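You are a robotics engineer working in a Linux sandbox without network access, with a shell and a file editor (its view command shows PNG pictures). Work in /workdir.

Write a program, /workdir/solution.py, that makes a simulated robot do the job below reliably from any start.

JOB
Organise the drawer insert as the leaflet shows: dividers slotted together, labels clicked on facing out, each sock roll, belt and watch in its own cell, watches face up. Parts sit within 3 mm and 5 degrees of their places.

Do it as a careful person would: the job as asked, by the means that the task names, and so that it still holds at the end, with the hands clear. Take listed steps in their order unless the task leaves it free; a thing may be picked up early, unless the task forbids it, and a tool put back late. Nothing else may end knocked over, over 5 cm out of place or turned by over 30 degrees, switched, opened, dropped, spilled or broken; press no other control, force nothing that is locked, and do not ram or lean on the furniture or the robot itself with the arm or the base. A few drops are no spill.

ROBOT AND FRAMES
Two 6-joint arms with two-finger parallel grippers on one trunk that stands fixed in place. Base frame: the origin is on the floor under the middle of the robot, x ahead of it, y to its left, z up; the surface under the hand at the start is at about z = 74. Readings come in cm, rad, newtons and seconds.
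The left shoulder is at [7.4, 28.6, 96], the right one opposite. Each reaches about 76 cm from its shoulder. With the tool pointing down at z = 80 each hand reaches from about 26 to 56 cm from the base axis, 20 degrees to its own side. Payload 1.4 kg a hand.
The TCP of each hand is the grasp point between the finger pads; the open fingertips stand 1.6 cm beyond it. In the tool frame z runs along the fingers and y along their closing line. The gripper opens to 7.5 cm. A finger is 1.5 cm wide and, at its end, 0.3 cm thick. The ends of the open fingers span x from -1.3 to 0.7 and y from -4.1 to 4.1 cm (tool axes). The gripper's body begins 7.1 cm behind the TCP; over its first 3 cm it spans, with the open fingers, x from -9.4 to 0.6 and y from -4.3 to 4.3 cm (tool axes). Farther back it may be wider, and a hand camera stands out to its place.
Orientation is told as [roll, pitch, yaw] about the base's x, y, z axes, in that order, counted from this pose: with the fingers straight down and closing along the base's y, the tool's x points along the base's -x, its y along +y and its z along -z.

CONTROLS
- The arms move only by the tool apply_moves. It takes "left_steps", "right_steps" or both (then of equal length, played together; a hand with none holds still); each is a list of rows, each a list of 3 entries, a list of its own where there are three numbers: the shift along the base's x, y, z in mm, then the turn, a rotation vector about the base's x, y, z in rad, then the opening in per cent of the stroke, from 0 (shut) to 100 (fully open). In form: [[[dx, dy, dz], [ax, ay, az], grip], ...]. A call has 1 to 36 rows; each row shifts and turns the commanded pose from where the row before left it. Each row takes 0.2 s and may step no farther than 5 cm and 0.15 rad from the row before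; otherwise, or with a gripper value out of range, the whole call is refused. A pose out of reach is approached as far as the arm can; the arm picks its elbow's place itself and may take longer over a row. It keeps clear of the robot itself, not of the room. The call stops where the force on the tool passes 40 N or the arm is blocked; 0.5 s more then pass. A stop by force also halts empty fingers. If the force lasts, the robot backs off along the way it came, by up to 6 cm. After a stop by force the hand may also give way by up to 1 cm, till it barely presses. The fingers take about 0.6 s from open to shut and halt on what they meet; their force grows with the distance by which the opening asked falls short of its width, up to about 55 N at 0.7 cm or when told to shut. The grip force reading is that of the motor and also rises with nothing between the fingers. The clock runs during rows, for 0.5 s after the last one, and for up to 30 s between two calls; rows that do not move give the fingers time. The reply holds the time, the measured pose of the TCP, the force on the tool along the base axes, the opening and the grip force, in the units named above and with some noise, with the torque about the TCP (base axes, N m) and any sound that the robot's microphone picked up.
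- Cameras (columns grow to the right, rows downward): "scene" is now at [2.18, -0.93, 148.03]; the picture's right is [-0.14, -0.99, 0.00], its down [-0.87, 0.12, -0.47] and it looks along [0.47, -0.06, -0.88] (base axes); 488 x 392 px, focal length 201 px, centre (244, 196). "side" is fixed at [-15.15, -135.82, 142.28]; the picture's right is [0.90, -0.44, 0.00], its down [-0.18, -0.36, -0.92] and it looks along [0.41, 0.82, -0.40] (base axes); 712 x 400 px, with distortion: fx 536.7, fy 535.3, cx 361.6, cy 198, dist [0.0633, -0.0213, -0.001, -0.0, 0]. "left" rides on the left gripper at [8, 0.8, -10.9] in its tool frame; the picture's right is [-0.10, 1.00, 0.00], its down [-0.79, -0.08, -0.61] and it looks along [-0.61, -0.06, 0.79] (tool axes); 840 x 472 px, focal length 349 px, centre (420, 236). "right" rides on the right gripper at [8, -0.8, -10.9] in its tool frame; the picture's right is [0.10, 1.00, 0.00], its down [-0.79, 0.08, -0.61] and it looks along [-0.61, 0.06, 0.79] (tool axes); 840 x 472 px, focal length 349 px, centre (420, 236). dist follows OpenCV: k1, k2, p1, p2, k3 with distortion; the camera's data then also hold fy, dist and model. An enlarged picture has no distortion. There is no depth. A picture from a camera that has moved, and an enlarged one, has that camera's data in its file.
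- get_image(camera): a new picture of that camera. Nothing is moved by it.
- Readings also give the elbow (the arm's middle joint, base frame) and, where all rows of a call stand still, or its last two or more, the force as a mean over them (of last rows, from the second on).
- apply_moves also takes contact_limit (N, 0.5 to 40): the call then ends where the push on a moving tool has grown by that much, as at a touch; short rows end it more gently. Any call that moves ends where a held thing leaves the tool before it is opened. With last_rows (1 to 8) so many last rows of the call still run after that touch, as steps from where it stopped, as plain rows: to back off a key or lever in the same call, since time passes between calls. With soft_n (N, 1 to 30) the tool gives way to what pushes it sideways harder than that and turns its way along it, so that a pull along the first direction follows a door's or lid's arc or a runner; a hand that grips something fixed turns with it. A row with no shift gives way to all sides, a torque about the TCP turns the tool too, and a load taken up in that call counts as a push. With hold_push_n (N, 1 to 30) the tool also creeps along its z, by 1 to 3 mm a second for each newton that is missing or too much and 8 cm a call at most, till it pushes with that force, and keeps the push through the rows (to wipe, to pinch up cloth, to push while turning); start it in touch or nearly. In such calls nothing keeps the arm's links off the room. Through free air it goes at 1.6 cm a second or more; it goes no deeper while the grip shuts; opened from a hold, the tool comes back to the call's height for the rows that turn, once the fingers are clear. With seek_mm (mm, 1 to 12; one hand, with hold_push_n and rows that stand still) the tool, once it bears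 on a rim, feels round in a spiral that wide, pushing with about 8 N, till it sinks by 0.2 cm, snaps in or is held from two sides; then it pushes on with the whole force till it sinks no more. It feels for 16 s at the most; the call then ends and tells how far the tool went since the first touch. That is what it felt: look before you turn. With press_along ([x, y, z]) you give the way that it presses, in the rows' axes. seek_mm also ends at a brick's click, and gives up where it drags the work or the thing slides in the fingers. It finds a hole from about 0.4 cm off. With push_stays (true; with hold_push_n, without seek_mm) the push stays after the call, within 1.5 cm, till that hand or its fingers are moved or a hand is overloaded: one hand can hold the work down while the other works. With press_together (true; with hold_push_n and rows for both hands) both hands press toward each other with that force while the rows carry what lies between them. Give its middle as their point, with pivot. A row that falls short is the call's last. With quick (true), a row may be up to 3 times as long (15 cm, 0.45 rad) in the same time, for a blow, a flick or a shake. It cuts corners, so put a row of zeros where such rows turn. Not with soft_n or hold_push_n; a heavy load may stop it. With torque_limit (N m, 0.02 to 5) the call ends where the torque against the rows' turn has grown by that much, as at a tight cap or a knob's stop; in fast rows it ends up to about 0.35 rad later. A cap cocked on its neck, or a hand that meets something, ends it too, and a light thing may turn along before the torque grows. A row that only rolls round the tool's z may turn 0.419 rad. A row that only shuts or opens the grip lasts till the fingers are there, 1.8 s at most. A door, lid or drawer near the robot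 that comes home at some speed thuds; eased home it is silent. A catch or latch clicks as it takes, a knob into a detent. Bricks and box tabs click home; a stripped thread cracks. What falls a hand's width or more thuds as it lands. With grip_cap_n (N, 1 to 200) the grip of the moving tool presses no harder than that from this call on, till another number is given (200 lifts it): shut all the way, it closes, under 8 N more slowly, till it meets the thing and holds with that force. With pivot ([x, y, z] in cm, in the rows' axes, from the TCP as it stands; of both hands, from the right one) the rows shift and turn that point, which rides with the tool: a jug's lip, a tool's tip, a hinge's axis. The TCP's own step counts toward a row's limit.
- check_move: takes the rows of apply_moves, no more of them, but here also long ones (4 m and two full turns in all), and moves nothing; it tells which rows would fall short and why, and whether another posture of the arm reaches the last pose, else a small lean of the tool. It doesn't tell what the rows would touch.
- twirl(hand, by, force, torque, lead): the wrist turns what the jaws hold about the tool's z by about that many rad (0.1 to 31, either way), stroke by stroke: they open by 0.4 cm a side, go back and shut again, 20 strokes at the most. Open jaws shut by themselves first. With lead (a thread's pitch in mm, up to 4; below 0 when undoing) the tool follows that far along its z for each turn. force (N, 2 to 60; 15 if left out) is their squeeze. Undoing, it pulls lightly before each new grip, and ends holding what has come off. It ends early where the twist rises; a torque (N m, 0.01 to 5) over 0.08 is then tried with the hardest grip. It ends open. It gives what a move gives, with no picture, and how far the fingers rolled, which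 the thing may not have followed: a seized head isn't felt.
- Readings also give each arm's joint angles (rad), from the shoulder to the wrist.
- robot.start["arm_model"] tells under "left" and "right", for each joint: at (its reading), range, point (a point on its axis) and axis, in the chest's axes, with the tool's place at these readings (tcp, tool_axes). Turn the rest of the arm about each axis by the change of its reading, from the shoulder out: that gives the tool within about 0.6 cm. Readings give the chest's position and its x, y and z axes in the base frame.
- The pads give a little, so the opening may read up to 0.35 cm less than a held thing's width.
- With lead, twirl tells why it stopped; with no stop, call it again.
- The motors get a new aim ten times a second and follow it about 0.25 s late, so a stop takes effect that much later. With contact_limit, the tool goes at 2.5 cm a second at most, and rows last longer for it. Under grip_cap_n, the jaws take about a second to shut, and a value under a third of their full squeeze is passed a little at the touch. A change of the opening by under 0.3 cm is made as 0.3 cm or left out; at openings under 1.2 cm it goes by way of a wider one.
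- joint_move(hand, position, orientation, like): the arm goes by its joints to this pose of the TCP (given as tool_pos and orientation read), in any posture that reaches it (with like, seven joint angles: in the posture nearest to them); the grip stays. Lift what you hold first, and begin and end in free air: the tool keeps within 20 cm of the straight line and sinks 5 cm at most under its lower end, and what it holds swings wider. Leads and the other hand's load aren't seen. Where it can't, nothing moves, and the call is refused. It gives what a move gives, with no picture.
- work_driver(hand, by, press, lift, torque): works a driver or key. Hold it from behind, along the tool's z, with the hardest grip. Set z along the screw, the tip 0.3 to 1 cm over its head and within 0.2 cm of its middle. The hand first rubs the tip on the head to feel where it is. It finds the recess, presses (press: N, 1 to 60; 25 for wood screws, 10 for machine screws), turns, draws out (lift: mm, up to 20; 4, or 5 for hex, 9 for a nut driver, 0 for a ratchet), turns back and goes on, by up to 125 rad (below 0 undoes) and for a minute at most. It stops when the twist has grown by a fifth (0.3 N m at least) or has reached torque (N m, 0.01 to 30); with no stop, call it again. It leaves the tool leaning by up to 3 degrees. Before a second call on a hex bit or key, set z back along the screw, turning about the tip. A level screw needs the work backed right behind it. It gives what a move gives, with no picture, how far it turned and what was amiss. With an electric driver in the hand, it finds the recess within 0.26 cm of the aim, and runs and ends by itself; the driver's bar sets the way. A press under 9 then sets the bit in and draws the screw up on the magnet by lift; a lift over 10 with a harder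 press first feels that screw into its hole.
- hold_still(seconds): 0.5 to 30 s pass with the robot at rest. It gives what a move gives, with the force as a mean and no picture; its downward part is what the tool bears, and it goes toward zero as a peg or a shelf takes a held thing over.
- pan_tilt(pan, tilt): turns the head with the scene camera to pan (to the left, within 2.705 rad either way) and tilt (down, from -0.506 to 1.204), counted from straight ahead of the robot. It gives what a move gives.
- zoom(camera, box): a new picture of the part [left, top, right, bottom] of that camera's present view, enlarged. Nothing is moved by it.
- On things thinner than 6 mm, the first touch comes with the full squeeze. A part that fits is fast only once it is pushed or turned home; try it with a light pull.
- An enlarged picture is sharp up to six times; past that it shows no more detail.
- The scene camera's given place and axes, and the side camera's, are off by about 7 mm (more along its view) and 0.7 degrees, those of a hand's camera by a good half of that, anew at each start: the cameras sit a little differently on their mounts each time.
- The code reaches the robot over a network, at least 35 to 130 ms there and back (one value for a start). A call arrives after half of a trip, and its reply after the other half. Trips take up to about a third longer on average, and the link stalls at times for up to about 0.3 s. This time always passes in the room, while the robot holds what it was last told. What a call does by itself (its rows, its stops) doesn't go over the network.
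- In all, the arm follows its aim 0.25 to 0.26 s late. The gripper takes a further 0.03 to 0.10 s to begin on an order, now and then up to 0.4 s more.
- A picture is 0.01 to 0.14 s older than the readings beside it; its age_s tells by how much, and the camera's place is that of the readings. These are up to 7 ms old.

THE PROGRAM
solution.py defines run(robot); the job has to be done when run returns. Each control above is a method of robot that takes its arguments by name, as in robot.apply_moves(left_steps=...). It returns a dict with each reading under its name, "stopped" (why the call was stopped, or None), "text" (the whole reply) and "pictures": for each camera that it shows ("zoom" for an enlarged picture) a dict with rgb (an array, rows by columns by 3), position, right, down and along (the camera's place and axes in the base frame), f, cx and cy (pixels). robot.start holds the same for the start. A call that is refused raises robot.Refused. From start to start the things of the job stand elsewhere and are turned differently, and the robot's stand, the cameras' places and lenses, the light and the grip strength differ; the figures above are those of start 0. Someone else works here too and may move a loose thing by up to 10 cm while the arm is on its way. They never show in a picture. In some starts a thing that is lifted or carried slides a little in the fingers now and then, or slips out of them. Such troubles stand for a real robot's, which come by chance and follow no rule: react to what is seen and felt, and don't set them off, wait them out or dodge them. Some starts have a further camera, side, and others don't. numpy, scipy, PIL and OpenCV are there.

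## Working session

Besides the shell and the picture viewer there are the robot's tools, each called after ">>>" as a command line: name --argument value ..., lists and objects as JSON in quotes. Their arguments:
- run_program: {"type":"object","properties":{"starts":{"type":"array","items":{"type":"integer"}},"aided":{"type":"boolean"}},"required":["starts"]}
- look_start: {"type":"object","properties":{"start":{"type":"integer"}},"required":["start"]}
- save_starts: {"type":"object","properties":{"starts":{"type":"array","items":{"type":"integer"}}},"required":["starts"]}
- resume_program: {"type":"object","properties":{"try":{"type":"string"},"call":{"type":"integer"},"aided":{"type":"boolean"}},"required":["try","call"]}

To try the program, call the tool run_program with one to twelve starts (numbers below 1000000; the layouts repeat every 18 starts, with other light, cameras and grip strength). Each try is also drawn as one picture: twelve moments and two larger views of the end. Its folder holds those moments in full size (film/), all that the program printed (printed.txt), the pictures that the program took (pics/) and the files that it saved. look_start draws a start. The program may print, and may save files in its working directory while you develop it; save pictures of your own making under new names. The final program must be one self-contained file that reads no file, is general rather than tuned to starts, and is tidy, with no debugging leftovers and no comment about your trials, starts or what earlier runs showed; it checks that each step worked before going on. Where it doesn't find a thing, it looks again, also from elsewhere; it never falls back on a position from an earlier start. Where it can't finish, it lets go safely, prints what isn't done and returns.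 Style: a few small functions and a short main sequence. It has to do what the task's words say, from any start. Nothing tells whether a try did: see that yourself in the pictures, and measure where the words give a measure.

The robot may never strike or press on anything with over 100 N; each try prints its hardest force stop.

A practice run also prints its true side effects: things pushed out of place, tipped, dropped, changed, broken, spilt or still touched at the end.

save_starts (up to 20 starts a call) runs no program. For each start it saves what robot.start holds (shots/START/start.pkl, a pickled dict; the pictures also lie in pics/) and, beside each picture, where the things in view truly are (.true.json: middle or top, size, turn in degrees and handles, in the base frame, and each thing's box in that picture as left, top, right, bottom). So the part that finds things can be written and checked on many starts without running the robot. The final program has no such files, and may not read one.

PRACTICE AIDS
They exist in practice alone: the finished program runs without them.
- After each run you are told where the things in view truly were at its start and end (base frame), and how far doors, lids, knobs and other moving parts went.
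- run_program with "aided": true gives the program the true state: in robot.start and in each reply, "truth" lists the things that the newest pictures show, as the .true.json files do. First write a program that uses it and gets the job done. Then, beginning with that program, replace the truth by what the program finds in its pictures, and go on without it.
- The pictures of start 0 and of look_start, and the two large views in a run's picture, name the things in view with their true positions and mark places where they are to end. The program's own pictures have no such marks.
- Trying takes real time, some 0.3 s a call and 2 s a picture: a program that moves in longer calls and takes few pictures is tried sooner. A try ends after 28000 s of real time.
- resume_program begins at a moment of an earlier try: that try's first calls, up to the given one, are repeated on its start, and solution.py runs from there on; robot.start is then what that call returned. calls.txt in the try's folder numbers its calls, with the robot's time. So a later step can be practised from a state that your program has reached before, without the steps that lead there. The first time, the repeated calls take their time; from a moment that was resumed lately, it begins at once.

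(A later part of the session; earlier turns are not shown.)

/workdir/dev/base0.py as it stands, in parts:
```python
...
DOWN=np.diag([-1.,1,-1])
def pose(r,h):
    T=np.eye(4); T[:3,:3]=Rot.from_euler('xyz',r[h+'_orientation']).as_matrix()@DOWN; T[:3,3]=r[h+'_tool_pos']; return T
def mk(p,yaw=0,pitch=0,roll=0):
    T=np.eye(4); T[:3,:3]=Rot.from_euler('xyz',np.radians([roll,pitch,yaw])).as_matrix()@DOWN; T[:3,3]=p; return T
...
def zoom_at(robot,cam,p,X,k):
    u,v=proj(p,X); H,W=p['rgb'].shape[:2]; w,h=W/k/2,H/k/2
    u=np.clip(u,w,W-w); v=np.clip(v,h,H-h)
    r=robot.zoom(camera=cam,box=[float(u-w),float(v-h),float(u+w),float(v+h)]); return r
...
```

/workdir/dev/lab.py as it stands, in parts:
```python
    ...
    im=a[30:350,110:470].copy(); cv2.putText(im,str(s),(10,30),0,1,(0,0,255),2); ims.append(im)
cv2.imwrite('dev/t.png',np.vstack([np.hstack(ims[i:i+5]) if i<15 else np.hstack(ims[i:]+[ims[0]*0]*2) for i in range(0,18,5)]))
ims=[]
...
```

```bash
cd /workdir; cat > dev/kin.py <<'E'
SIDE={'left':30.,'right':-30.}
QLO=np.array([-2.5,-1.5,0.3,-1.5,-1.5,-2.03]); QHI=np.array([2.5,2.0,3.0,1.51,1.5,2.03])
def rx(a): c,s=np.cos(a),np.sin(a); return np.array([[1,0,0],[0,c,-s],[0,s,c]])
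def ry(a): c,s=np.cos(a),np.sin(a); return np.array([[c,0,s],[0,1,0],[-s,0,c]])
def rz(a): c,s=np.cos(a),np.sin(a); return np.array([[c,-s,0],[s,c,0],[0,0,1]])
def frame(R,p):
    T=np.eye(4); T[:3,:3]=R; T[:3,3]=p; return T
def inv(T): return frame(T[:3,:3].T,-T[:3,:3].T@T[:3,3])
def chain(h,q):
    R=rz(q[0]); p=np.array([6,SIDE[h],96.]); pts=[p]; axs=[np.array([0,0,1.])]
    p=p+R@[2,0,0]; pts.append(p); axs.append(R[:,1])
    R=R@ry(q[1]); p=p+R@[0,0,26.4]; pts.append(p); axs.append(R[:,1])
    R=R@ry(q[2]-np.pi/2); p=p+R@[24.5,0,6.0]; pts.append(p); axs.append(R[:,1])
    R=R@ry(q[3]-np.pi/2); p=p+R@[0,0,-7.4]; pts.append(p); axs.append(R[:,0])
    R=R@rx(q[4]); pts.append(p); axs.append(R[:,2])
    R=R@rz(q[5]); p=p+R@[-4.4,0,-16.63]
    return frame(R@DOWN,p),np.array(pts),np.array(axs)
def fk(h,q): return chain(h,q)[0]
def ik(h,T,check=True):
    R=T[:3,:3]@DOWN; w=T[:3,3]-R@[-4.4,0,-16.63]-[6,SIDE[h],96.]
    q0=np.arctan2(w[1],w[0]); M=rz(-q0)@R
    th=np.arctan2(M[0,2],M[2,2]); a=-np.arcsin(np.clip(M[1,2],-1,1)); b=np.arctan2(M[1,0],M[1,1])
    r=np.hypot(w[0],w[1])-2+7.4*np.sin(th); z=w[2]+7.4*np.cos(th)
    l1,l2=26.4,np.hypot(24.5,6.); c=(r*r+z*z-l1*l1-l2*l2)/(2*l1*l2)
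    if abs(c)>1: return None
    e=np.arccos(c); q1=np.arctan2(r,z)-np.arctan2(l2*np.sin(e),l1+l2*np.cos(e)); q2=e+np.arctan2(6.,24.5)
    q=np.array([q0,q1,q2,np.pi+th-q1-q2,a,b])
    return q if not check or (np.all(q>=QLO) and np.all(q<=QHI)) else None
def readq(r,h):
    q=np.array(r[h+'_joint angles'])[[0,1,3,4,5,6]]; q[4]-=np.pi/2
    return q*([-1,1,1,1,1,1] if h=='left' else [1,1,1,1,-1,-1])
def step(A,B,grip):
    return [list(map(float,(B[:3,3]-A[:3,3])*10)),list(map(float,Rot.from_matrix(B[:3,:3]@A[:3,:3].T).as_rotvec())),float(grip)]
class Rig:
    def __init__(s,robot):
        s.robot=robot; s.r=robot.start; s.cmd={h:pose(s.r,h) for h in SIDE}; s.grip={h:100 for h in SIDE}; s.log=[]
    def play(s,h,Ts,**kw):
        for i in range(0,len(Ts),36):
            rows=[]
            for T in Ts[i:i+36]: rows.append(step(s.cmd[h],T,s.grip[h])); s.cmd[h]=T
            s.r=s.robot.apply_moves(**{h+'_steps':rows},**kw)
            s.log.append(('move',h,s.cmd[h].copy(),{k:v for k,v in s.r.items() if k!='pictures'}))
            if s.r['stopped'] or any('reach' in k for k in s.r): print('STOP',s.r['stopped'],[v for k,v in s.r.items() if 'reach' in k])
    def go(s,h,T,**kw):
        a=ik(h,s.cmd[h],False); b=ik(h,T)
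        if b is None: print('no ik',h,T[:3,3]); return False
        n=1
        while True:
            Ts=[fk(h,a+(b-a)*k/n) for k in range(n+1)]
            st=[step(A,B,0) for A,B in zip(Ts,Ts[1:])]
            if max(np.linalg.norm(x[0]) for x in st)<35 and max(np.linalg.norm(x[1]) for x in st)<0.13: break
            n+=1
        s.play(h,Ts[1:]+[Ts[-1]]*2,**kw); return True
    def pic(s,cam,tag=''):
        p=s.robot.get_image(camera=cam)['pictures'][cam]; s.log.append(('pic',cam,tag,p,{k:v for k,v in s.r.items() if k!='pictures'},dict(s.cmd))); return p
    def zoom(s,cam,p,X,k,tag=''):
        z=zoom_at(s.robot,cam,p,X,k)['pictures']['zoom']; s.log.append(('zoom',cam,tag,z,{k:v for k,v in s.r.items() if k!='pictures'},dict(s.cmd))); return z
    def park(s,h):
        g=1 if h=='left' else -1
        s.go(h,mk([13,55*g,100],70*g))
    def save(s): pickle.dump(s.log,open('log.pkl','wb'))
E
cat > dev/e3.py <<'E'
def run(robot):
    R=Rig(robot); r=robot.start
    for h in SIDE: print(ik(h,pose(r,h),False)-readq(r,h))
    ins=[t for t in r['truth'] if t['name']=='drawer insert'][0]['centre']; c=np.array([ins[0],ins[1],0])
    R.park('left'); R.park('right'); R.r=robot.pan_tilt(pan=0.05,tilt=1.0)
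    p=R.pic('scene'); R.zoom('scene',p,c+[0,0,78],4.5,'insert')
    for X in ([-13,8,81],[-13,-8,81],[13,8,79],[13,-8,79],[-7,25,77],[11,25,77]): R.zoom('scene',p,c+X,7)
    rng=np.random.default_rng(1)
    for h,g in (('left',1),('right',-1)):
        R.go(h,mk([30,30*g,99])); n=0
        while n<16:
            yaw=rng.uniform(-100,40)*g; T=mk(c+[rng.uniform(-8,6),rng.uniform(-6,8)*g,rng.uniform(89,98)],yaw,rng.uniform(-25,15),rng.uniform(-15,15))
            T[:3,3]+=T[:3,0]*[6,6,0]
            if ik(h,T) is None: continue
            R.go(h,T); R.pic(h,'cal'); n+=1
        if h=='left':
            R.go(h,mk(c+[0,20,96]))
            for P,yaw,pit in (([-6,38,86],0,0),([2,40,84],0,0),([10,40,84],0,0),([6,44,84],-60,0),([-4,44,84],-70,0),([0,22,88],-80,0),([-6,22,88],0,0)):
                if R.go(h,mk(c+P,yaw,pit)): R.pic(h,'lab')
            R.go(h,mk(c+[0,20,96]))
            for P,yaw,pit in (([-13,-2,85],0,0),([-10,0,85],-90,0),([4,2,84],0,0),([0,-8,84],-90,0)):
                if R.go(h,mk(c+P+[0,0,4],yaw,pit)): R.go(h,mk(c+P,yaw,pit)); R.pic(h,'rib');R.go(h,mk(c+P+[0,0,4],yaw,pit))
        R.go(h,mk([30,30*g,99])); R.park(h)
    R.save()
E
cat dev/base0.py dev/kin.py dev/e3.py > solution.py
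```

```text
(no output)
```

>>> run_program --starts '[8]' --aided true

```text
start 8: the program ran to its end; ended at 168 s after 113 calls; force stops 0; side effects: none; picture: runs/006_start8/film.png
truly, at the start (base frame, cm): drawer insert middle [35.5, 6.0, 78.0], turned -90.0 degrees; long divider middle [37.5, 26.5, 76.8], turned 0.0 degrees; long divider middle [37.5, 30.3, 76.8], turned 0.0 degrees; short divider middle [37.5, 34.1, 76.8], turned 0.0 degrees; short divider middle [37.5, 37.9, 76.8], turned 0.0 degrees; short divider middle [37.5, 41.7, 76.8], turned 0.0 degrees; sock roll middle [41.9, -16.0, 77.2], turned -96.0 degrees; sock roll middle [24.6, -26.9, 77.2], turned 15.0 degrees; sock roll middle [41.9, -33.6, 77.2], turned -84.0 degrees; sock roll middle [33.2, -16.0, 77.2], turned -96.0 degrees; sock roll middle [51.5, -29.4, 77.2], turned 112.0 degrees; sock roll middle [28.9, -37.3, 77.2], turned -101.0 degrees; coiled belt middle [47.1, -43.5, 75.5], turned 95.0 degrees; coiled belt middle [24.5, -16.0, 76.3], turned 20.0 degrees; coiled belt middle [33.2, -24.8, 76.3], turned 130.0 degrees; padded watch middle [50.9, -13.7, 77.0], turned -173.0 degrees
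truly, at the end (base frame, cm): drawer insert middle [35.5, 6.0, 78.0], turned -90.0 degrees; long divider middle [37.5, 26.5, 76.8], turned 0.0 degrees; long divider middle [37.5, 30.3, 76.8], turned 0.0 degrees; short divider middle [37.5, 34.1, 76.8], turned 0.0 degrees; short divider middle [37.5, 37.9, 76.8], turned 0.0 degrees; short divider middle [37.5, 41.7, 76.8], turned 0.0 degrees; sock roll middle [41.9, -16.0, 77.2], turned -96.0 degrees; sock roll middle [24.6, -26.9, 77.2], turned 15.0 degrees; sock roll middle [41.9, -33.6, 77.2], turned -84.0 degrees; sock roll middle [33.2, -16.0, 77.2], turned -96.0 degrees; sock roll middle [51.5, -29.4, 77.2], turned 112.0 degrees; sock roll middle [28.9, -37.3, 77.2], turned -101.0 degrees; coiled belt middle [47.1, -43.5, 75.5], turned 95.0 degrees; coiled belt middle [24.5, -16.0, 76.3], turned 20.0 degrees; coiled belt middle [33.2, -24.8, 76.3], turned 130.0 degrees; padded watch middle [50.9, -13.7, 77.0], turned -173.0 degrees
[ 0.001 -0.002  0.002 -0.001 -0.     0.001]
[-0.001  0.001 -0.001  0.     0.001  0.001]
```

```bash
cd /workdir; ls runs/006_start8; cat > dev/show.py <<'E'
import sys,pickle,cv2,numpy as np
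def pics(run,tag=None,cam=None):
    L=pickle.load(open(f'runs/{run}/log.pkl','rb'))
    return [e for e in L if e[0] in('pic','zoom') and (tag is None or e[2]==tag) and (cam is None or e[1]==cam)]
def tile(ims,cols,sc=1,out='dev/t.png',names=None):
    ims=[cv2.resize(np.ascontiguousarray(i),None,fx=sc,fy=sc,interpolation=cv2.INTER_CUBIC if sc>1 else cv2.INTER_AREA) for i in ims]
    H=max(i.shape[0] for i in ims);W=max(i.shape[1] for i in ims); rows=(len(ims)+cols-1)//cols
    o=np.zeros((rows*H,cols*W,3),np.uint8)
    for k,i in enumerate(ims):
        o[k//cols*H:k//cols*H+i.shape[0],k%cols*W:k%cols*W+i.shape[1]]=i
        cv2.putText(o,str(k) if names is None else str(names[k]),(k%cols*W+3,k//cols*H+14),0,0.5,(255,255,0),1)
    cv2.imwrite(out,o[:,:,::-1])
E
python3 -c "
import sys; sys.path.insert(0,'dev')
from show import *
tile([e[3]['rgb'] for e in pics('006_start8','lab')[:6]],2)
tile([e[3]['rgb'] for e in pics('006_start8','rib')],2,out='dev/t2.png')
"
```

```text
calls.txt
film
film.png
log.pkl
pics
printed.txt
solution.py
```

View /workdir/dev/t.png

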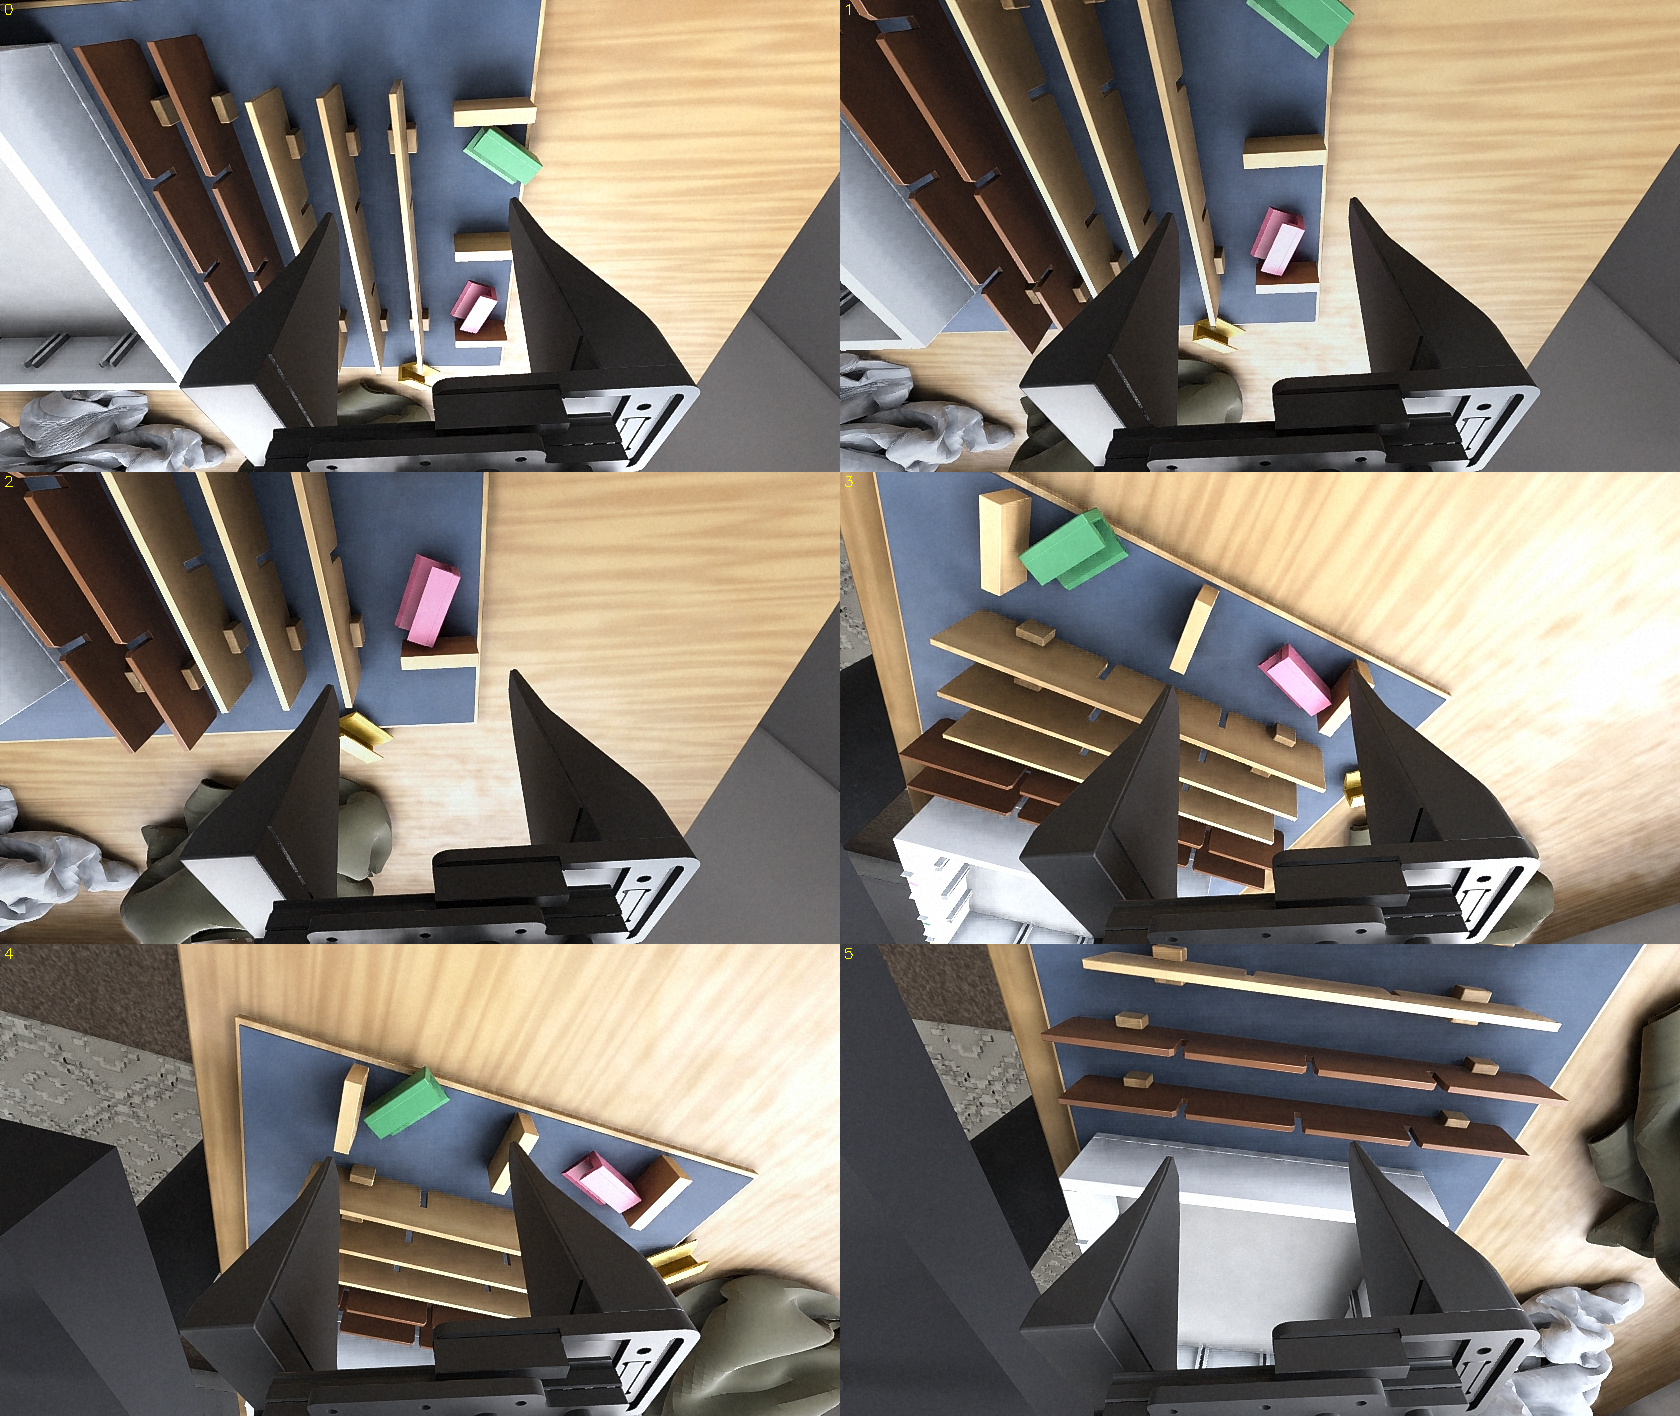

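View /workdir/dev/t2.png

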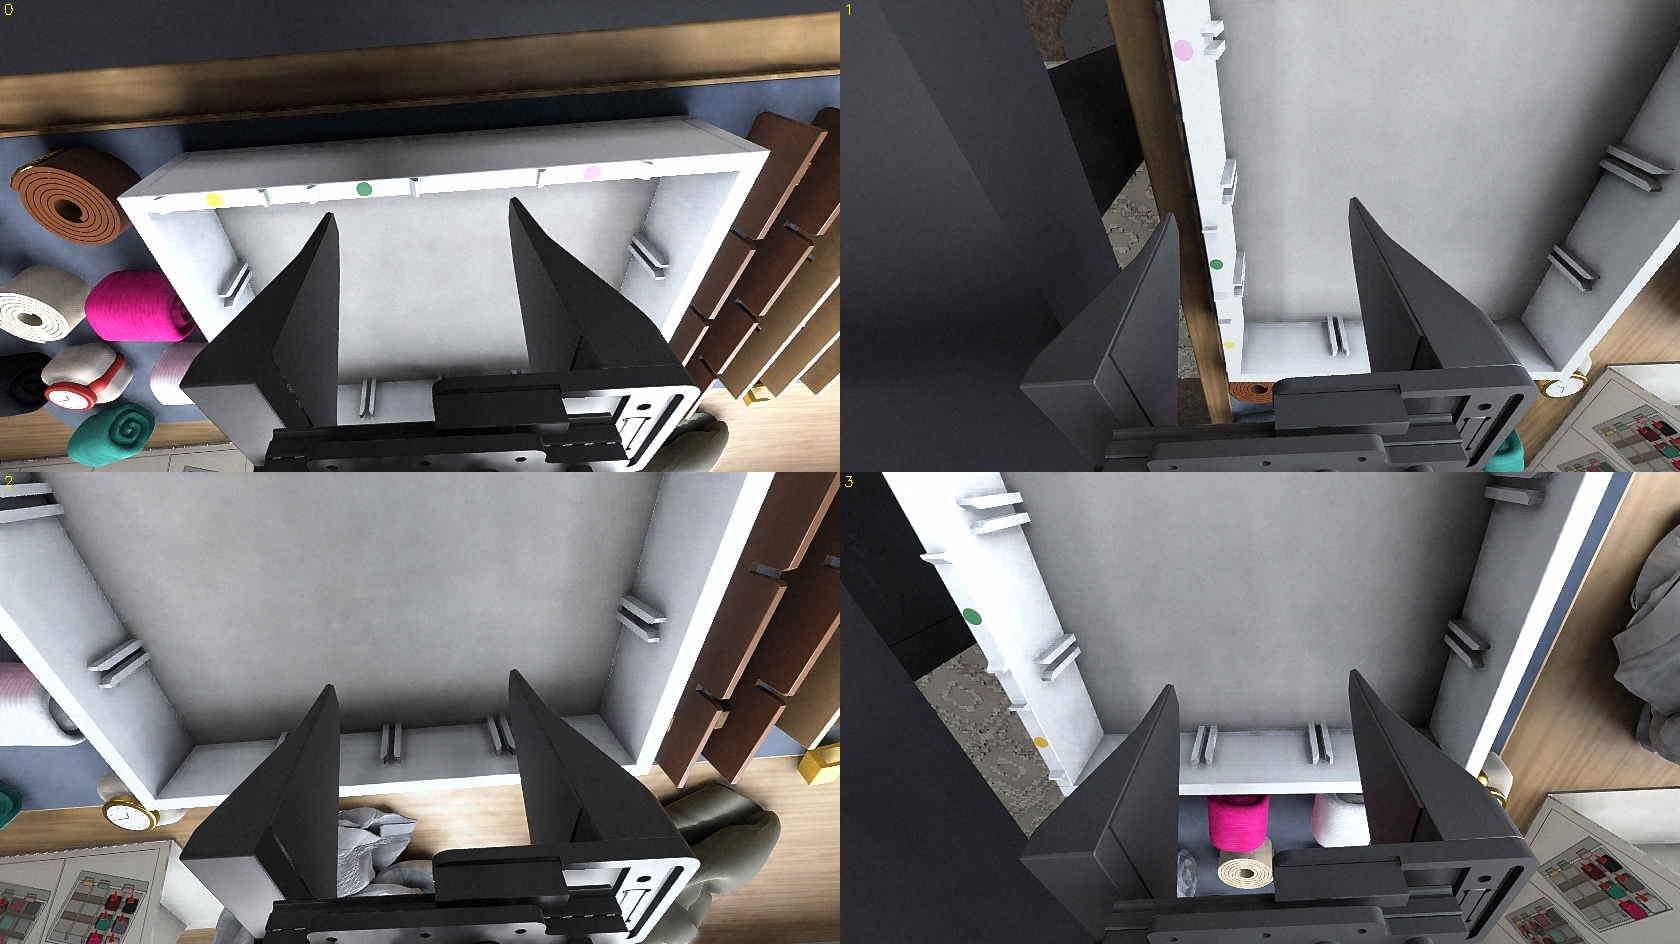

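```bash
cd /workdir; cat > dev/vis.py <<'E'
def box(lo,hi,T=None):
    lo,hi=np.array(lo,float),np.array(hi,float); B=frame(np.eye(3),(lo+hi)/2)
    return (B if T is None else T@B, abs(hi-lo)/2)
def moved(T,boxes): return [(T@B,h) for B,h in boxes]
def apply(T,P): return np.asarray(P)@T[:3,:3].T+T[:3,3]
def inside(boxes,P,grow=0.):
    hit=np.zeros(P.shape[:-1],bool)
    for B,h in boxes: hit|=(abs((P-B[:3,3])@B[:3,:3])<h+grow).all(-1)
    return hit
def outline(boxes,gap=0.5):
    """Points and directions along the creases of a union of boxes."""
    P,D,S=[],[],[]
    for B,h in boxes:
        for a in range(3):
            b,c=(a+1)%3,(a+2)%3; n=max(1,int(2*h[a]/gap)); t=((np.arange(n)+.5)/n*2-1)*h[a]
            for sb in (-1,1):
                for sc in (-1,1):
                    p=np.zeros((n,3)); p[:,a]=t; p[:,b]=sb*h[b]; p[:,c]=sc*h[c]; p=apply(B,p)
                    full=sum(inside(boxes,p+0.02*(i*B[:3,b]+j*B[:3,c])).astype(int) for i in (-1,1) for j in (-1,1))
                    p=p[full%2==1]; P.append(p); D.append(np.tile(B[:3,a],(len(p),1)))
    P,D=np.vstack(P),np.vstack(D)
    return P,D
def hidden(boxes,eye,P,shrink=0.01):
    hit=np.zeros(len(P),bool)
    for B,h in boxes:
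        o=(eye-B[:3,3])@B[:3,:3]; d=(P-eye)@B[:3,:3]; d=np.where(abs(d)<1e-9,1e-9,d)
        a,b=(-(h-shrink)-o)/d,((h-shrink)-o)/d
        t0,t1=np.minimum(a,b).max(1),np.maximum(a,b).min(1)
        hit|=(t0<t1)&(t0<1)&(t1>0)
    return hit
class View:
    def __init__(s,p,T=None):
        s.given=frame(np.column_stack([p['right'],p['down'],p['along']]),p['position'])
        s.given[:3,:3]=Rot.from_matrix(s.given[:3,:3]).as_matrix()
        s.T=s.given.copy() if T is None else T
        s.f,s.c,s.rgb=p['f'],np.array([p['cx'],p['cy']])-0.5,p['rgb']
        s.img=cv2.GaussianBlur(s.rgb.astype(np.float32),(0,0),0.7); s.mask=np.ones(s.rgb.shape[:2],bool)
    def px(s,P,T=None):
        T=s.T if T is None else T; Q=(np.asarray(P)-T[:3,3])@T[:3,:3]
        return s.c+s.f*Q[...,:2]/np.maximum(Q[...,2:],0.5)
    def ray(s,uv): 
        uv=np.asarray(uv,float); return np.concatenate([(uv-s.c)/s.f,np.ones(uv.shape[:-1]+(1,))],-1)@s.T[:3,:3].T
    def on(s,uv,z):
        d=s.ray(uv); return s.T[:3,3]+d*(z-s.T[2,3])/d[...,2:]
    def sees(s,uv,m=3):
        H,W=s.mask.shape; ok=(uv[:,0]>m)&(uv[:,0]<W-1-m)&(uv[:,1]>m)&(uv[:,1]<H-1-m)
        ok[ok]=s.mask[uv[ok,1].astype(int),uv[ok,0].astype(int)]; return ok
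def sample(img,uv):
    uv=uv.astype(np.float32); sh=uv.shape[:-1]; n=int(np.prod(sh)); pad=-n%256
    m=np.vstack([uv.reshape(-1,2),np.zeros((pad,2),np.float32)]).reshape(-1,256,2)
    return cv2.remap(img,m,None,cv2.INTER_LINEAR,borderMode=cv2.BORDER_REPLICATE).reshape(n+pad,-1)[:n].reshape(sh+(-1,))
def find_edges(v,P,D,reach):
    uv=v.px(P); t=v.px(P+0.01*D)-uv; t/=np.linalg.norm(t,axis=1,keepdims=True)+1e-9; n=t[:,::-1]*[1,-1]
    o=np.arange(-reach-1.5,reach+1.6,0.5)
    prof=sample(v.img,uv[:,None,None]+o[None,:,None,None]*n[:,None,None]+np.array([-1.5,0,1.5])[None,None,:,None]*t[:,None,None]).mean(2)
    g=np.linalg.norm(prof[:,2:]-prof[:,:-2],axis=2); o=o[1:-1]
    peak=(g[:,1:-1]>=g[:,:-2])&(g[:,1:-1]>g[:,2:])
    score=peak*np.minimum(g[:,1:-1],30)*np.exp(-0.5*(o[1:-1]/(0.6*reach))**2)
    k=score.argmax(1)+1; i=np.arange(len(P)); a,b,c=g[i,k-1],g[i,k],g[i,k+1]
    off=o[k]+0.25*np.clip((a-c)/np.minimum(a-2*b+c,-1e-6),-1,1)
    w=np.clip((b-4)/16,0,1)*(score.max(1)>0)
    return uv+off[:,None]*n,n,w
def twist(x): return frame(Rot.from_rotvec(x[3:6]).as_matrix(),x[:3])
def draw(v,P,sc=1,col=(255,0,0),im=None):
    if im is None: im=cv2.resize(np.ascontiguousarray(v.rgb),None,fx=sc,fy=sc,interpolation=cv2.INTER_CUBIC)
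    for u in (v.px(P)+0.5)*sc-0.5: cv2.circle(im,tuple(int(x) for x in np.round(u*16)),12,col,-1,cv2.LINE_AA,4)
    return im
E
cat > dev/env.py <<'E'
import sys; sys.path.insert(0,'/workdir/dev')
for f in ('base0','kin','vis'): exec(open(f'/workdir/dev/{f}.py').read())
from show import *
from scipy.optimize import least_squares
E
python3 -c "
exec(open('dev/env.py').read())
Z=[e for e in pics('006_start8') if e[0]=='zoom']
tile([Z[i][3]['rgb'] for i in (0,1,3,5)],2,1.8)
"
```

```text
(no output)
```

View /workdir/dev/t.png

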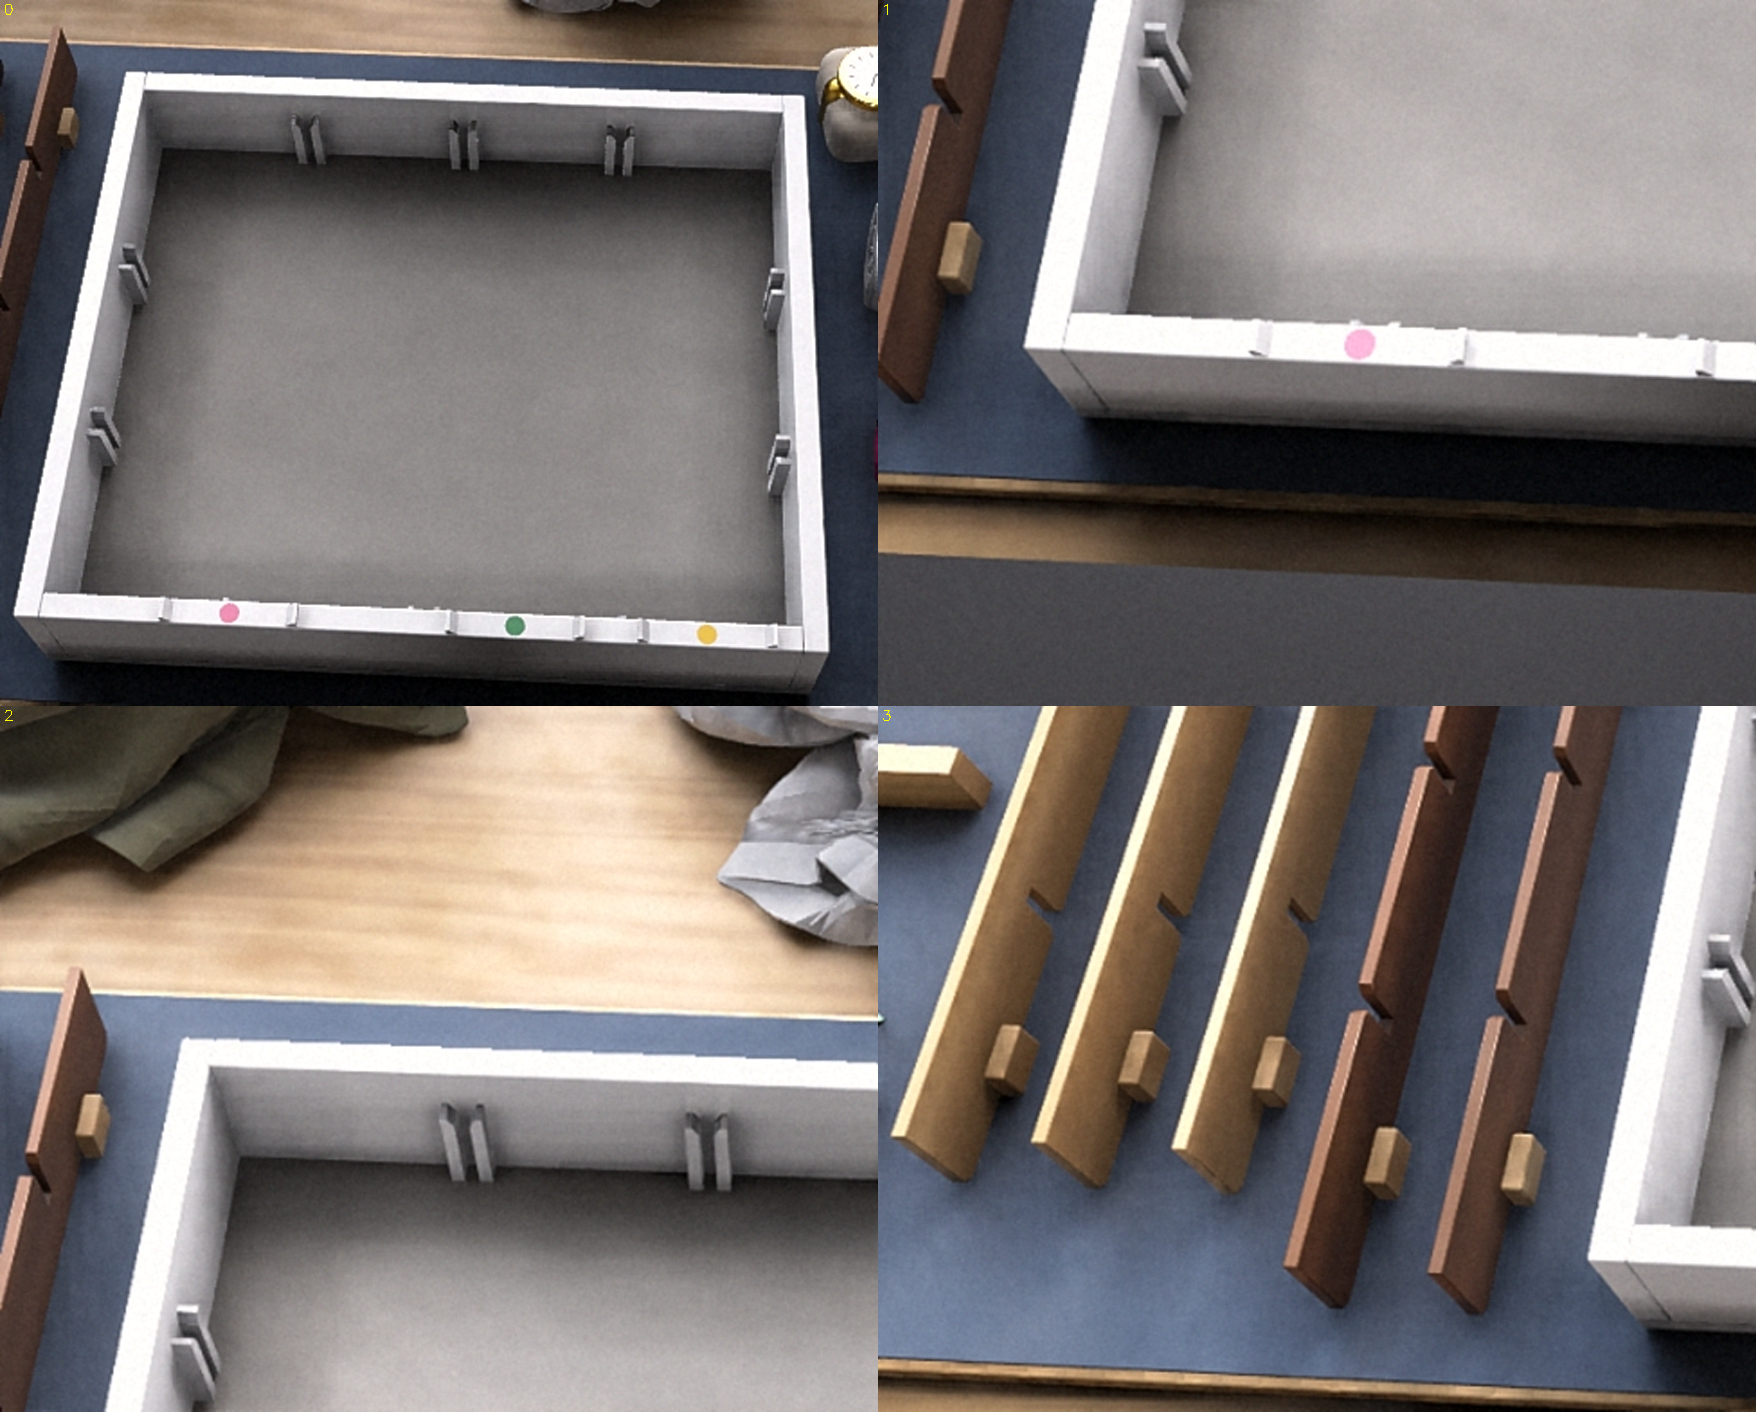

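```bash
cd /workdir; cat > dev/g1.py <<'E'
exec(open('dev/env.py').read())
Z=[e for e in pics('006_start8') if e[0]=='zoom']
v=View(Z[0][3]); c=np.array([35.5,6,0])
uv=(np.array([(126,72),(805,96),(828,652),(15,614),(146,91),(783,112),(802,626),(43,593),(161,149),(774,170),(49,657),(816,692)])+0.5)/1.8-0.5
def pts(zt,zf,t): return c+np.array([(13,16,zt),(13,-16,zt),(-13,-16,zt),(-13,16,zt),(13-t,16-t,zt),(13-t,t-16,zt),(t-13,t-16,zt),(t-13,16-t,zt),(13-t,16-t,zf),(13-t,t-16,zf),(-13,16,74.8),(-13,-16,74.8)])
s=least_squares(lambda x:(v.px(pts(*x[6:]),v.given@twist(x))-uv).ravel(),[0]*6+[80.8,75.2,1]); print(s.x,abs(s.fun).max())
T=v.given@twist(s.x); d=inv(v.given)@T
def at(i,u,w,z):
    vv=View(Z[i][3]); vv.T=vv.given@d; return vv.on((np.array([u,w])+0.5)/1.8-0.5,z)-c
zt=s.x[6]
for u in ((229,612),(515,625),(707,634),(166,610),(292,615),(451,622),(579,628),(643,631),(772,636)): print('front',at(0,*u,zt))
for u in ((304,163),(321,163),(456,169),(474,169),(610,175),(628,175)): print('rib foot',at(0,*u,s.x[7]))
for u in ((143,304),(111,465),(770,330),(773,492)): print('rib foot',at(0,*u,s.x[7]))
for u in ((1429,1272),(1285,1265),(1172,1148),(1032,1140),(892,1134)): print('div',at(5,u[0]-878,u[1]-706,78.8))
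for u in ((1500,1005),(1363,1002),(1555,765),(1427,760)): print('notch',at(5,u[0]-878,u[1]-706,78.7))
for u in ((1530,1203),(1507,1203),(1544,1152),(1396,1197),(1282,1106)): print('block',at(5,u[0]-878,u[1]-706,74.8))
print('mat',at(5,400,1370-706,74.8),at(3,400,998-706,74.8))
p=pics('006_start8')[0][3]; vv=View(p); vv.T=vv.given@d
im=cv2.resize(p['rgb'][120:392,40:488],None,fx=3,fy=3,interpolation=cv2.INTER_CUBIC); tile([im],1)
pickle.dump(vv.T,open('dev/sceneT8.pkl','wb'))
E
python3 dev/g1.py
```

```text
[ 0.404  0.493 -0.998  0.01  -0.008  0.007 80.365 75.29   0.981] 2.112336650686018
front [-12.473   7.538  80.365]
front [-12.493  -3.748  80.365]
front [-12.516 -11.251  80.365]
front [-12.503  10.036  80.365]
front [-12.483   5.04   80.365]
front [-12.485  -1.233  80.365]
front [-12.5    -6.256  80.365]
front [-12.508  -8.757  80.365]
front [-12.483 -13.78   80.365]
rib foot [11.449  7.989 75.29 ]
rib foot [11.483  7.152 75.29 ]
rib foot [11.409  0.486 75.29 ]
rib foot [11.445 -0.397 75.29 ]
rib foot [11.372 -7.066 75.29 ]
rib foot [11.408 -7.945 75.29 ]
rib foot [ 3.409 14.627 75.29 ]
rib foot [-4.587 14.712 75.29 ]
rib foot [  3.289 -14.645  75.29 ]
rib foot [ -4.583 -14.565  75.29 ]
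div [-13.016  20.557  78.8  ]
div [-13.     24.341  78.8  ]
div [-10.038  28.189  78.8  ]
div [-9.983 31.991 78.8  ]
div [-9.983 35.791 78.8  ]
notch [-5.625 20.408 78.7  ]
notch [-5.699 24.189 78.7  ]
notch [ 1.73  20.476 78.7  ]
notch [ 1.735 24.214 78.7  ]
block [-9.816 19.728 74.8  ]
block [-9.844 20.366 74.8  ]
block [-8.355 19.654 74.8  ]
block [-9.811 23.491 74.8  ]
block [-7.349 27.372 74.8  ]
mat [-14.64   25.498  74.8  ] [18.764 10.912 74.8  ]
```

View /workdir/dev/t.png

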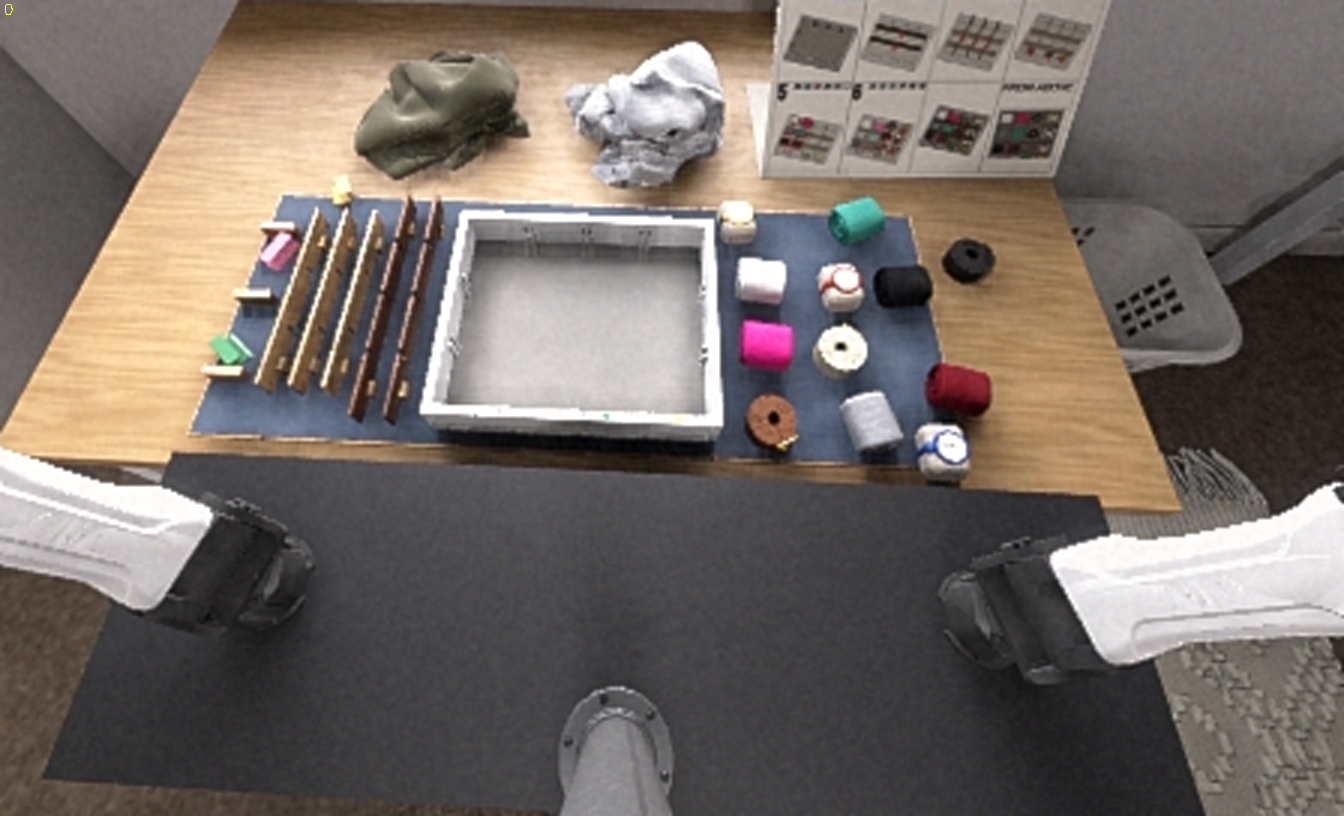

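```bash
cd /workdir; cat > dev/g2.py <<'E'
exec(open('dev/env.py').read())
def kit(zt=80.4,zf=75.3,x0=-14.7,x1=18.7,y0=-43,y1=43):
    B=[box([-13,-16,74.8],[13,16,zf]),box([-13,-16,zf],[-12,16,zt]),box([12,-16,zf],[13,16,zt]),box([-12,-16,zf],[12,-15,zt]),box([-12,15,zf],[12,16,zt])]
    for k in range(5):
        L=14.95 if k<2 else 11.95; y=20.5+3.8*k
        B.append(box([2-L,y-.2,74.8],[2+L,y+.2,78.8]))
    return B
def coarse(v,P,D,span=0.13,roll=0.12):
    g=cv2.GaussianBlur(np.sqrt(v.rgb.astype(np.float32))*16,(0,0),2.5)
    gx,gy=[cv2.Sobel(g,cv2.CV_32F,i,1-i)/8 for i in (1,0)]
    J=np.dstack([(gx*gx).sum(2),(gx*gy).sum(2),(gy*gy).sum(2)])*v.mask[...,None]; J[[0,-1]]=0; J[:,[0,-1]]=0
    uv=v.px(P); t=v.px(P+0.01*D)-uv; t/=np.linalg.norm(t,axis=1,keepdims=True)+1e-9
    W=np.column_stack([t[:,1]**2-t[:,0]**2,-4*t[:,0]*t[:,1],t[:,0]**2-t[:,1]**2])
    Q=(P-v.T[:3,3])@v.T[:3,:3]; best=np.zeros(3)
    for half,stp in (((span,span,roll),(0.013,0.013,0.02)),((0.013,0.013,0.02),(0.004,0.004,0.006))):
        G=best+np.stack(np.meshgrid(*[np.arange(-h,h+1e-6,s) for h,s in zip(half,stp)]),-1).reshape(-1,3)
        q=Q@Rot.from_rotvec(G).as_matrix(); u=v.c+v.f*q[...,:2]/np.maximum(q[...,2:],.5)
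        s=np.sqrt(np.clip((sample(J,u)*W).sum(-1),0,100)).sum(1); best=G[s.argmax()]
    v.T=v.T@twist(np.r_[0,0,0,best])
def fit(v,B,P,D,reaches=(8,5,3,2)):
    for reach in reaches:
        ok=v.sees(v.px(P))&~hidden(B,v.T[:3,3],P); p,d=P[ok],D[ok]
        e,n,w=find_edges(v,p,d,reach); T0=v.T
        f=lambda x:((v.px(p,T0@twist(x))-e)*n).sum(1)*w
        s=least_squares(f,np.zeros(6),loss='cauchy',f_scale=reach/5); v.T=T0@twist(s.x)
    return p,(abs(s.fun)<0.7)[w>.5].mean(),np.median(abs(s.fun[w>.5]))
if __name__=='__main__':
    K=frame(np.eye(3),[35.5,6,0]); B=moved(K,kit()); P,D=outline(B); out=[]; ims=[]
    for h in SIDE:
        E=[e for e in pics('006_start8',cam=h)]
        st=np.stack([e[3]['rgb'].max(2) for e in E]); m=np.percentile(st,75,axis=0)<100
        m=cv2.morphologyEx(m.astype(np.uint8),cv2.MORPH_CLOSE,np.ones((41,41))); m=cv2.dilate(m,np.ones((15,15)))==0
        for e in E:
            v=View(e[3]); v.mask=m; ok=~hidden(B,v.T[:3,3],P)&(((P-v.T[:3,3])@v.T[:3,2])>3)
            i=np.flatnonzero(ok); i=i[::max(1,len(i)//300)]
            coarse(v,P[i],D[i]); p,a,b=fit(v,B,P,D); d=inv(v.given)@v.T
            print(h,e[2],len(p),'%.2f %.2f'%(a,b),d[:3,3],np.degrees(Rot.from_matrix(d[:3,:3]).as_rotvec()))
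            out.append((h,e,v.T,m,a)); ims.append(draw(v,p))
    pickle.dump(out,open('dev/fit8.pkl','wb')); tile(ims[::5][:8],2,0.8)
E
time python3 dev/g2.py
```

```text
left cal 511 0.88 0.16 [-0.23  -0.624 -0.119] [ 3.057  2.351 -0.776]
left cal 871 0.82 0.18 [-0.191  0.514 -0.225] [ 2.084  2.76  -0.546]
left cal 429 0.94 0.11 [ 0.058 -0.825 -0.284] [ 2.985  0.649 -2.   ]
left cal 587 0.90 0.18 [ 0.027 -1.11  -0.144] [ 2.49  -0.244 -2.065]
left cal 833 0.48 0.73 [-1.212 -0.223  0.68 ] [0.989 3.88  1.399]
left cal 1176 0.79 0.34 [ 0.041 -0.107  0.161] [ 3.426  2.15  -0.432]
left cal 337 0.96 0.14 [-0.183 -1.22  -0.142] [ 1.635 -0.815 -2.274]
left cal 1160 0.79 0.33 [ 0.039 -0.101  0.135] [ 3.221  2.116 -0.553]
left cal 453 0.92 0.08 [-0.264 -1.025 -0.188] [ 1.766 -0.338 -2.633]
left cal 805 0.86 0.21 [ 0.26  -0.637 -0.198] [ 2.137 -0.052 -2.537]
left cal 647 0.85 0.27 [ 1.332  0.184 -0.226] [ 2.707  0.897 -2.304]
left cal 491 0.92 0.12 [-0.177 -0.93  -0.213] [ 1.831  0.039 -2.796]
left cal 798 0.87 0.17 [-0.388  0.559  0.057] [ 1.791  2.942 -0.37 ]
left cal 782 0.83 0.27 [-0.155  0.036  0.072] [ 2.38   3.096 -0.416]
left cal 995 0.75 0.30 [ 0.029 -0.263  0.549] [2.095 3.219 0.438]
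left cal 916 0.59 0.55 [-0.061 -0.355  0.434] [2.743 3.518 0.686]
left lab 865 0.92 0.17 [-0.701  0.022 -0.105] [ 1.688 -0.37  -2.6  ]
left lab 517 0.94 0.14 [-0.472 -0.361 -0.429] [ 1.583 -0.181 -2.71 ]
left lab 377 0.95 0.15 [-0.315 -0.048 -0.214] [ 1.611  0.013 -2.685]
left lab 673 0.76 0.27 [-0.425 -0.459  0.133] [-0.868 -0.144 -2.861]
left lab 426 0.50 0.67 [-0.438 -0.716  0.249] [-3.151  8.432 -3.659]
left lab 725 0.92 0.19 [-0.082 -0.692 -0.255] [ 0.508 -0.249 -2.818]
left lab 1059 0.84 0.29 [-0.411  0.171 -0.156] [ 2.842  0.843 -1.521]
left rib 682 0.70 0.36 [ 0.445 -0.019  0.342] [2.178 3.119 0.11 ]
left rib 302 0.90 0.14 [ 0.218 -1.243 -0.442] [ 2.728  0.07  -2.536]
left rib 429 0.58 0.38 [-0.5   -0.025  0.057] [3.019 3.003 0.011]
left rib 256 0.79 0.15 [ 0.276 -1.405 -0.446] [ 2.559 -0.076 -2.718]
right cal 587 0.55 0.57 [-0.529  0.961  0.171] [ 1.371  3.745 -2.001]
right cal 601 0.60 0.49 [ 0.547 -0.463 -0.112] [-3.288  2.298 -3.127]
right cal 397 0.84 0.21 [ 0.028 -0.61   0.983] [-1.302  1.577 -3.768]
right cal 732 0.65 0.51 [-1.073  0.266  0.188] [ 1.002  1.777 -3.177]
right cal 541 0.58 0.52 [-1.631 -0.431  0.277] [ 0.876  6.83  -3.443]
right cal 584 0.75 0.36 [-1.145 -0.839  0.046] [-1.982  2.259 -2.553]
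right cal 788 0.64 0.54 [-1.13   0.471  0.182] [ 0.831  2.024 -3.365]
right cal 783 0.58 0.51 [ 0.347 -0.167  0.044] [-3.441  6.5    0.864]
right cal 659 0.50 0.69 [ 1.625  1.008 -0.489] [-0.591 -0.158 -5.015]
right cal 454 0.78 0.26 [-1.233  0.391  0.744] [-0.563  4.047 -1.768]
right cal 617 0.57 0.62 [ 0.219 -0.094 -0.077] [-0.003  0.572 -3.619]
right cal 581 0.45 0.82 [ 0.035  0.244 -0.072] [-6.398 -5.561 -3.445]
right cal 609 0.56 0.56 [-0.723  0.255  0.017] [ 1.124  1.993 -3.358]
right cal 792 0.62 0.54 [-0.048  0.069  0.39 ] [ 0.223  1.315 -3.332]
right cal 776 0.64 0.38 [ 0.532  0.948 -0.029] [ 1.558  0.934 -3.366]
right cal 786 0.63 0.42 [-0.547  1.312 -0.391] [-0.745  0.815 -3.422]
real	0m14.580s
user	0m11.842s
sys	0m1.521s
```

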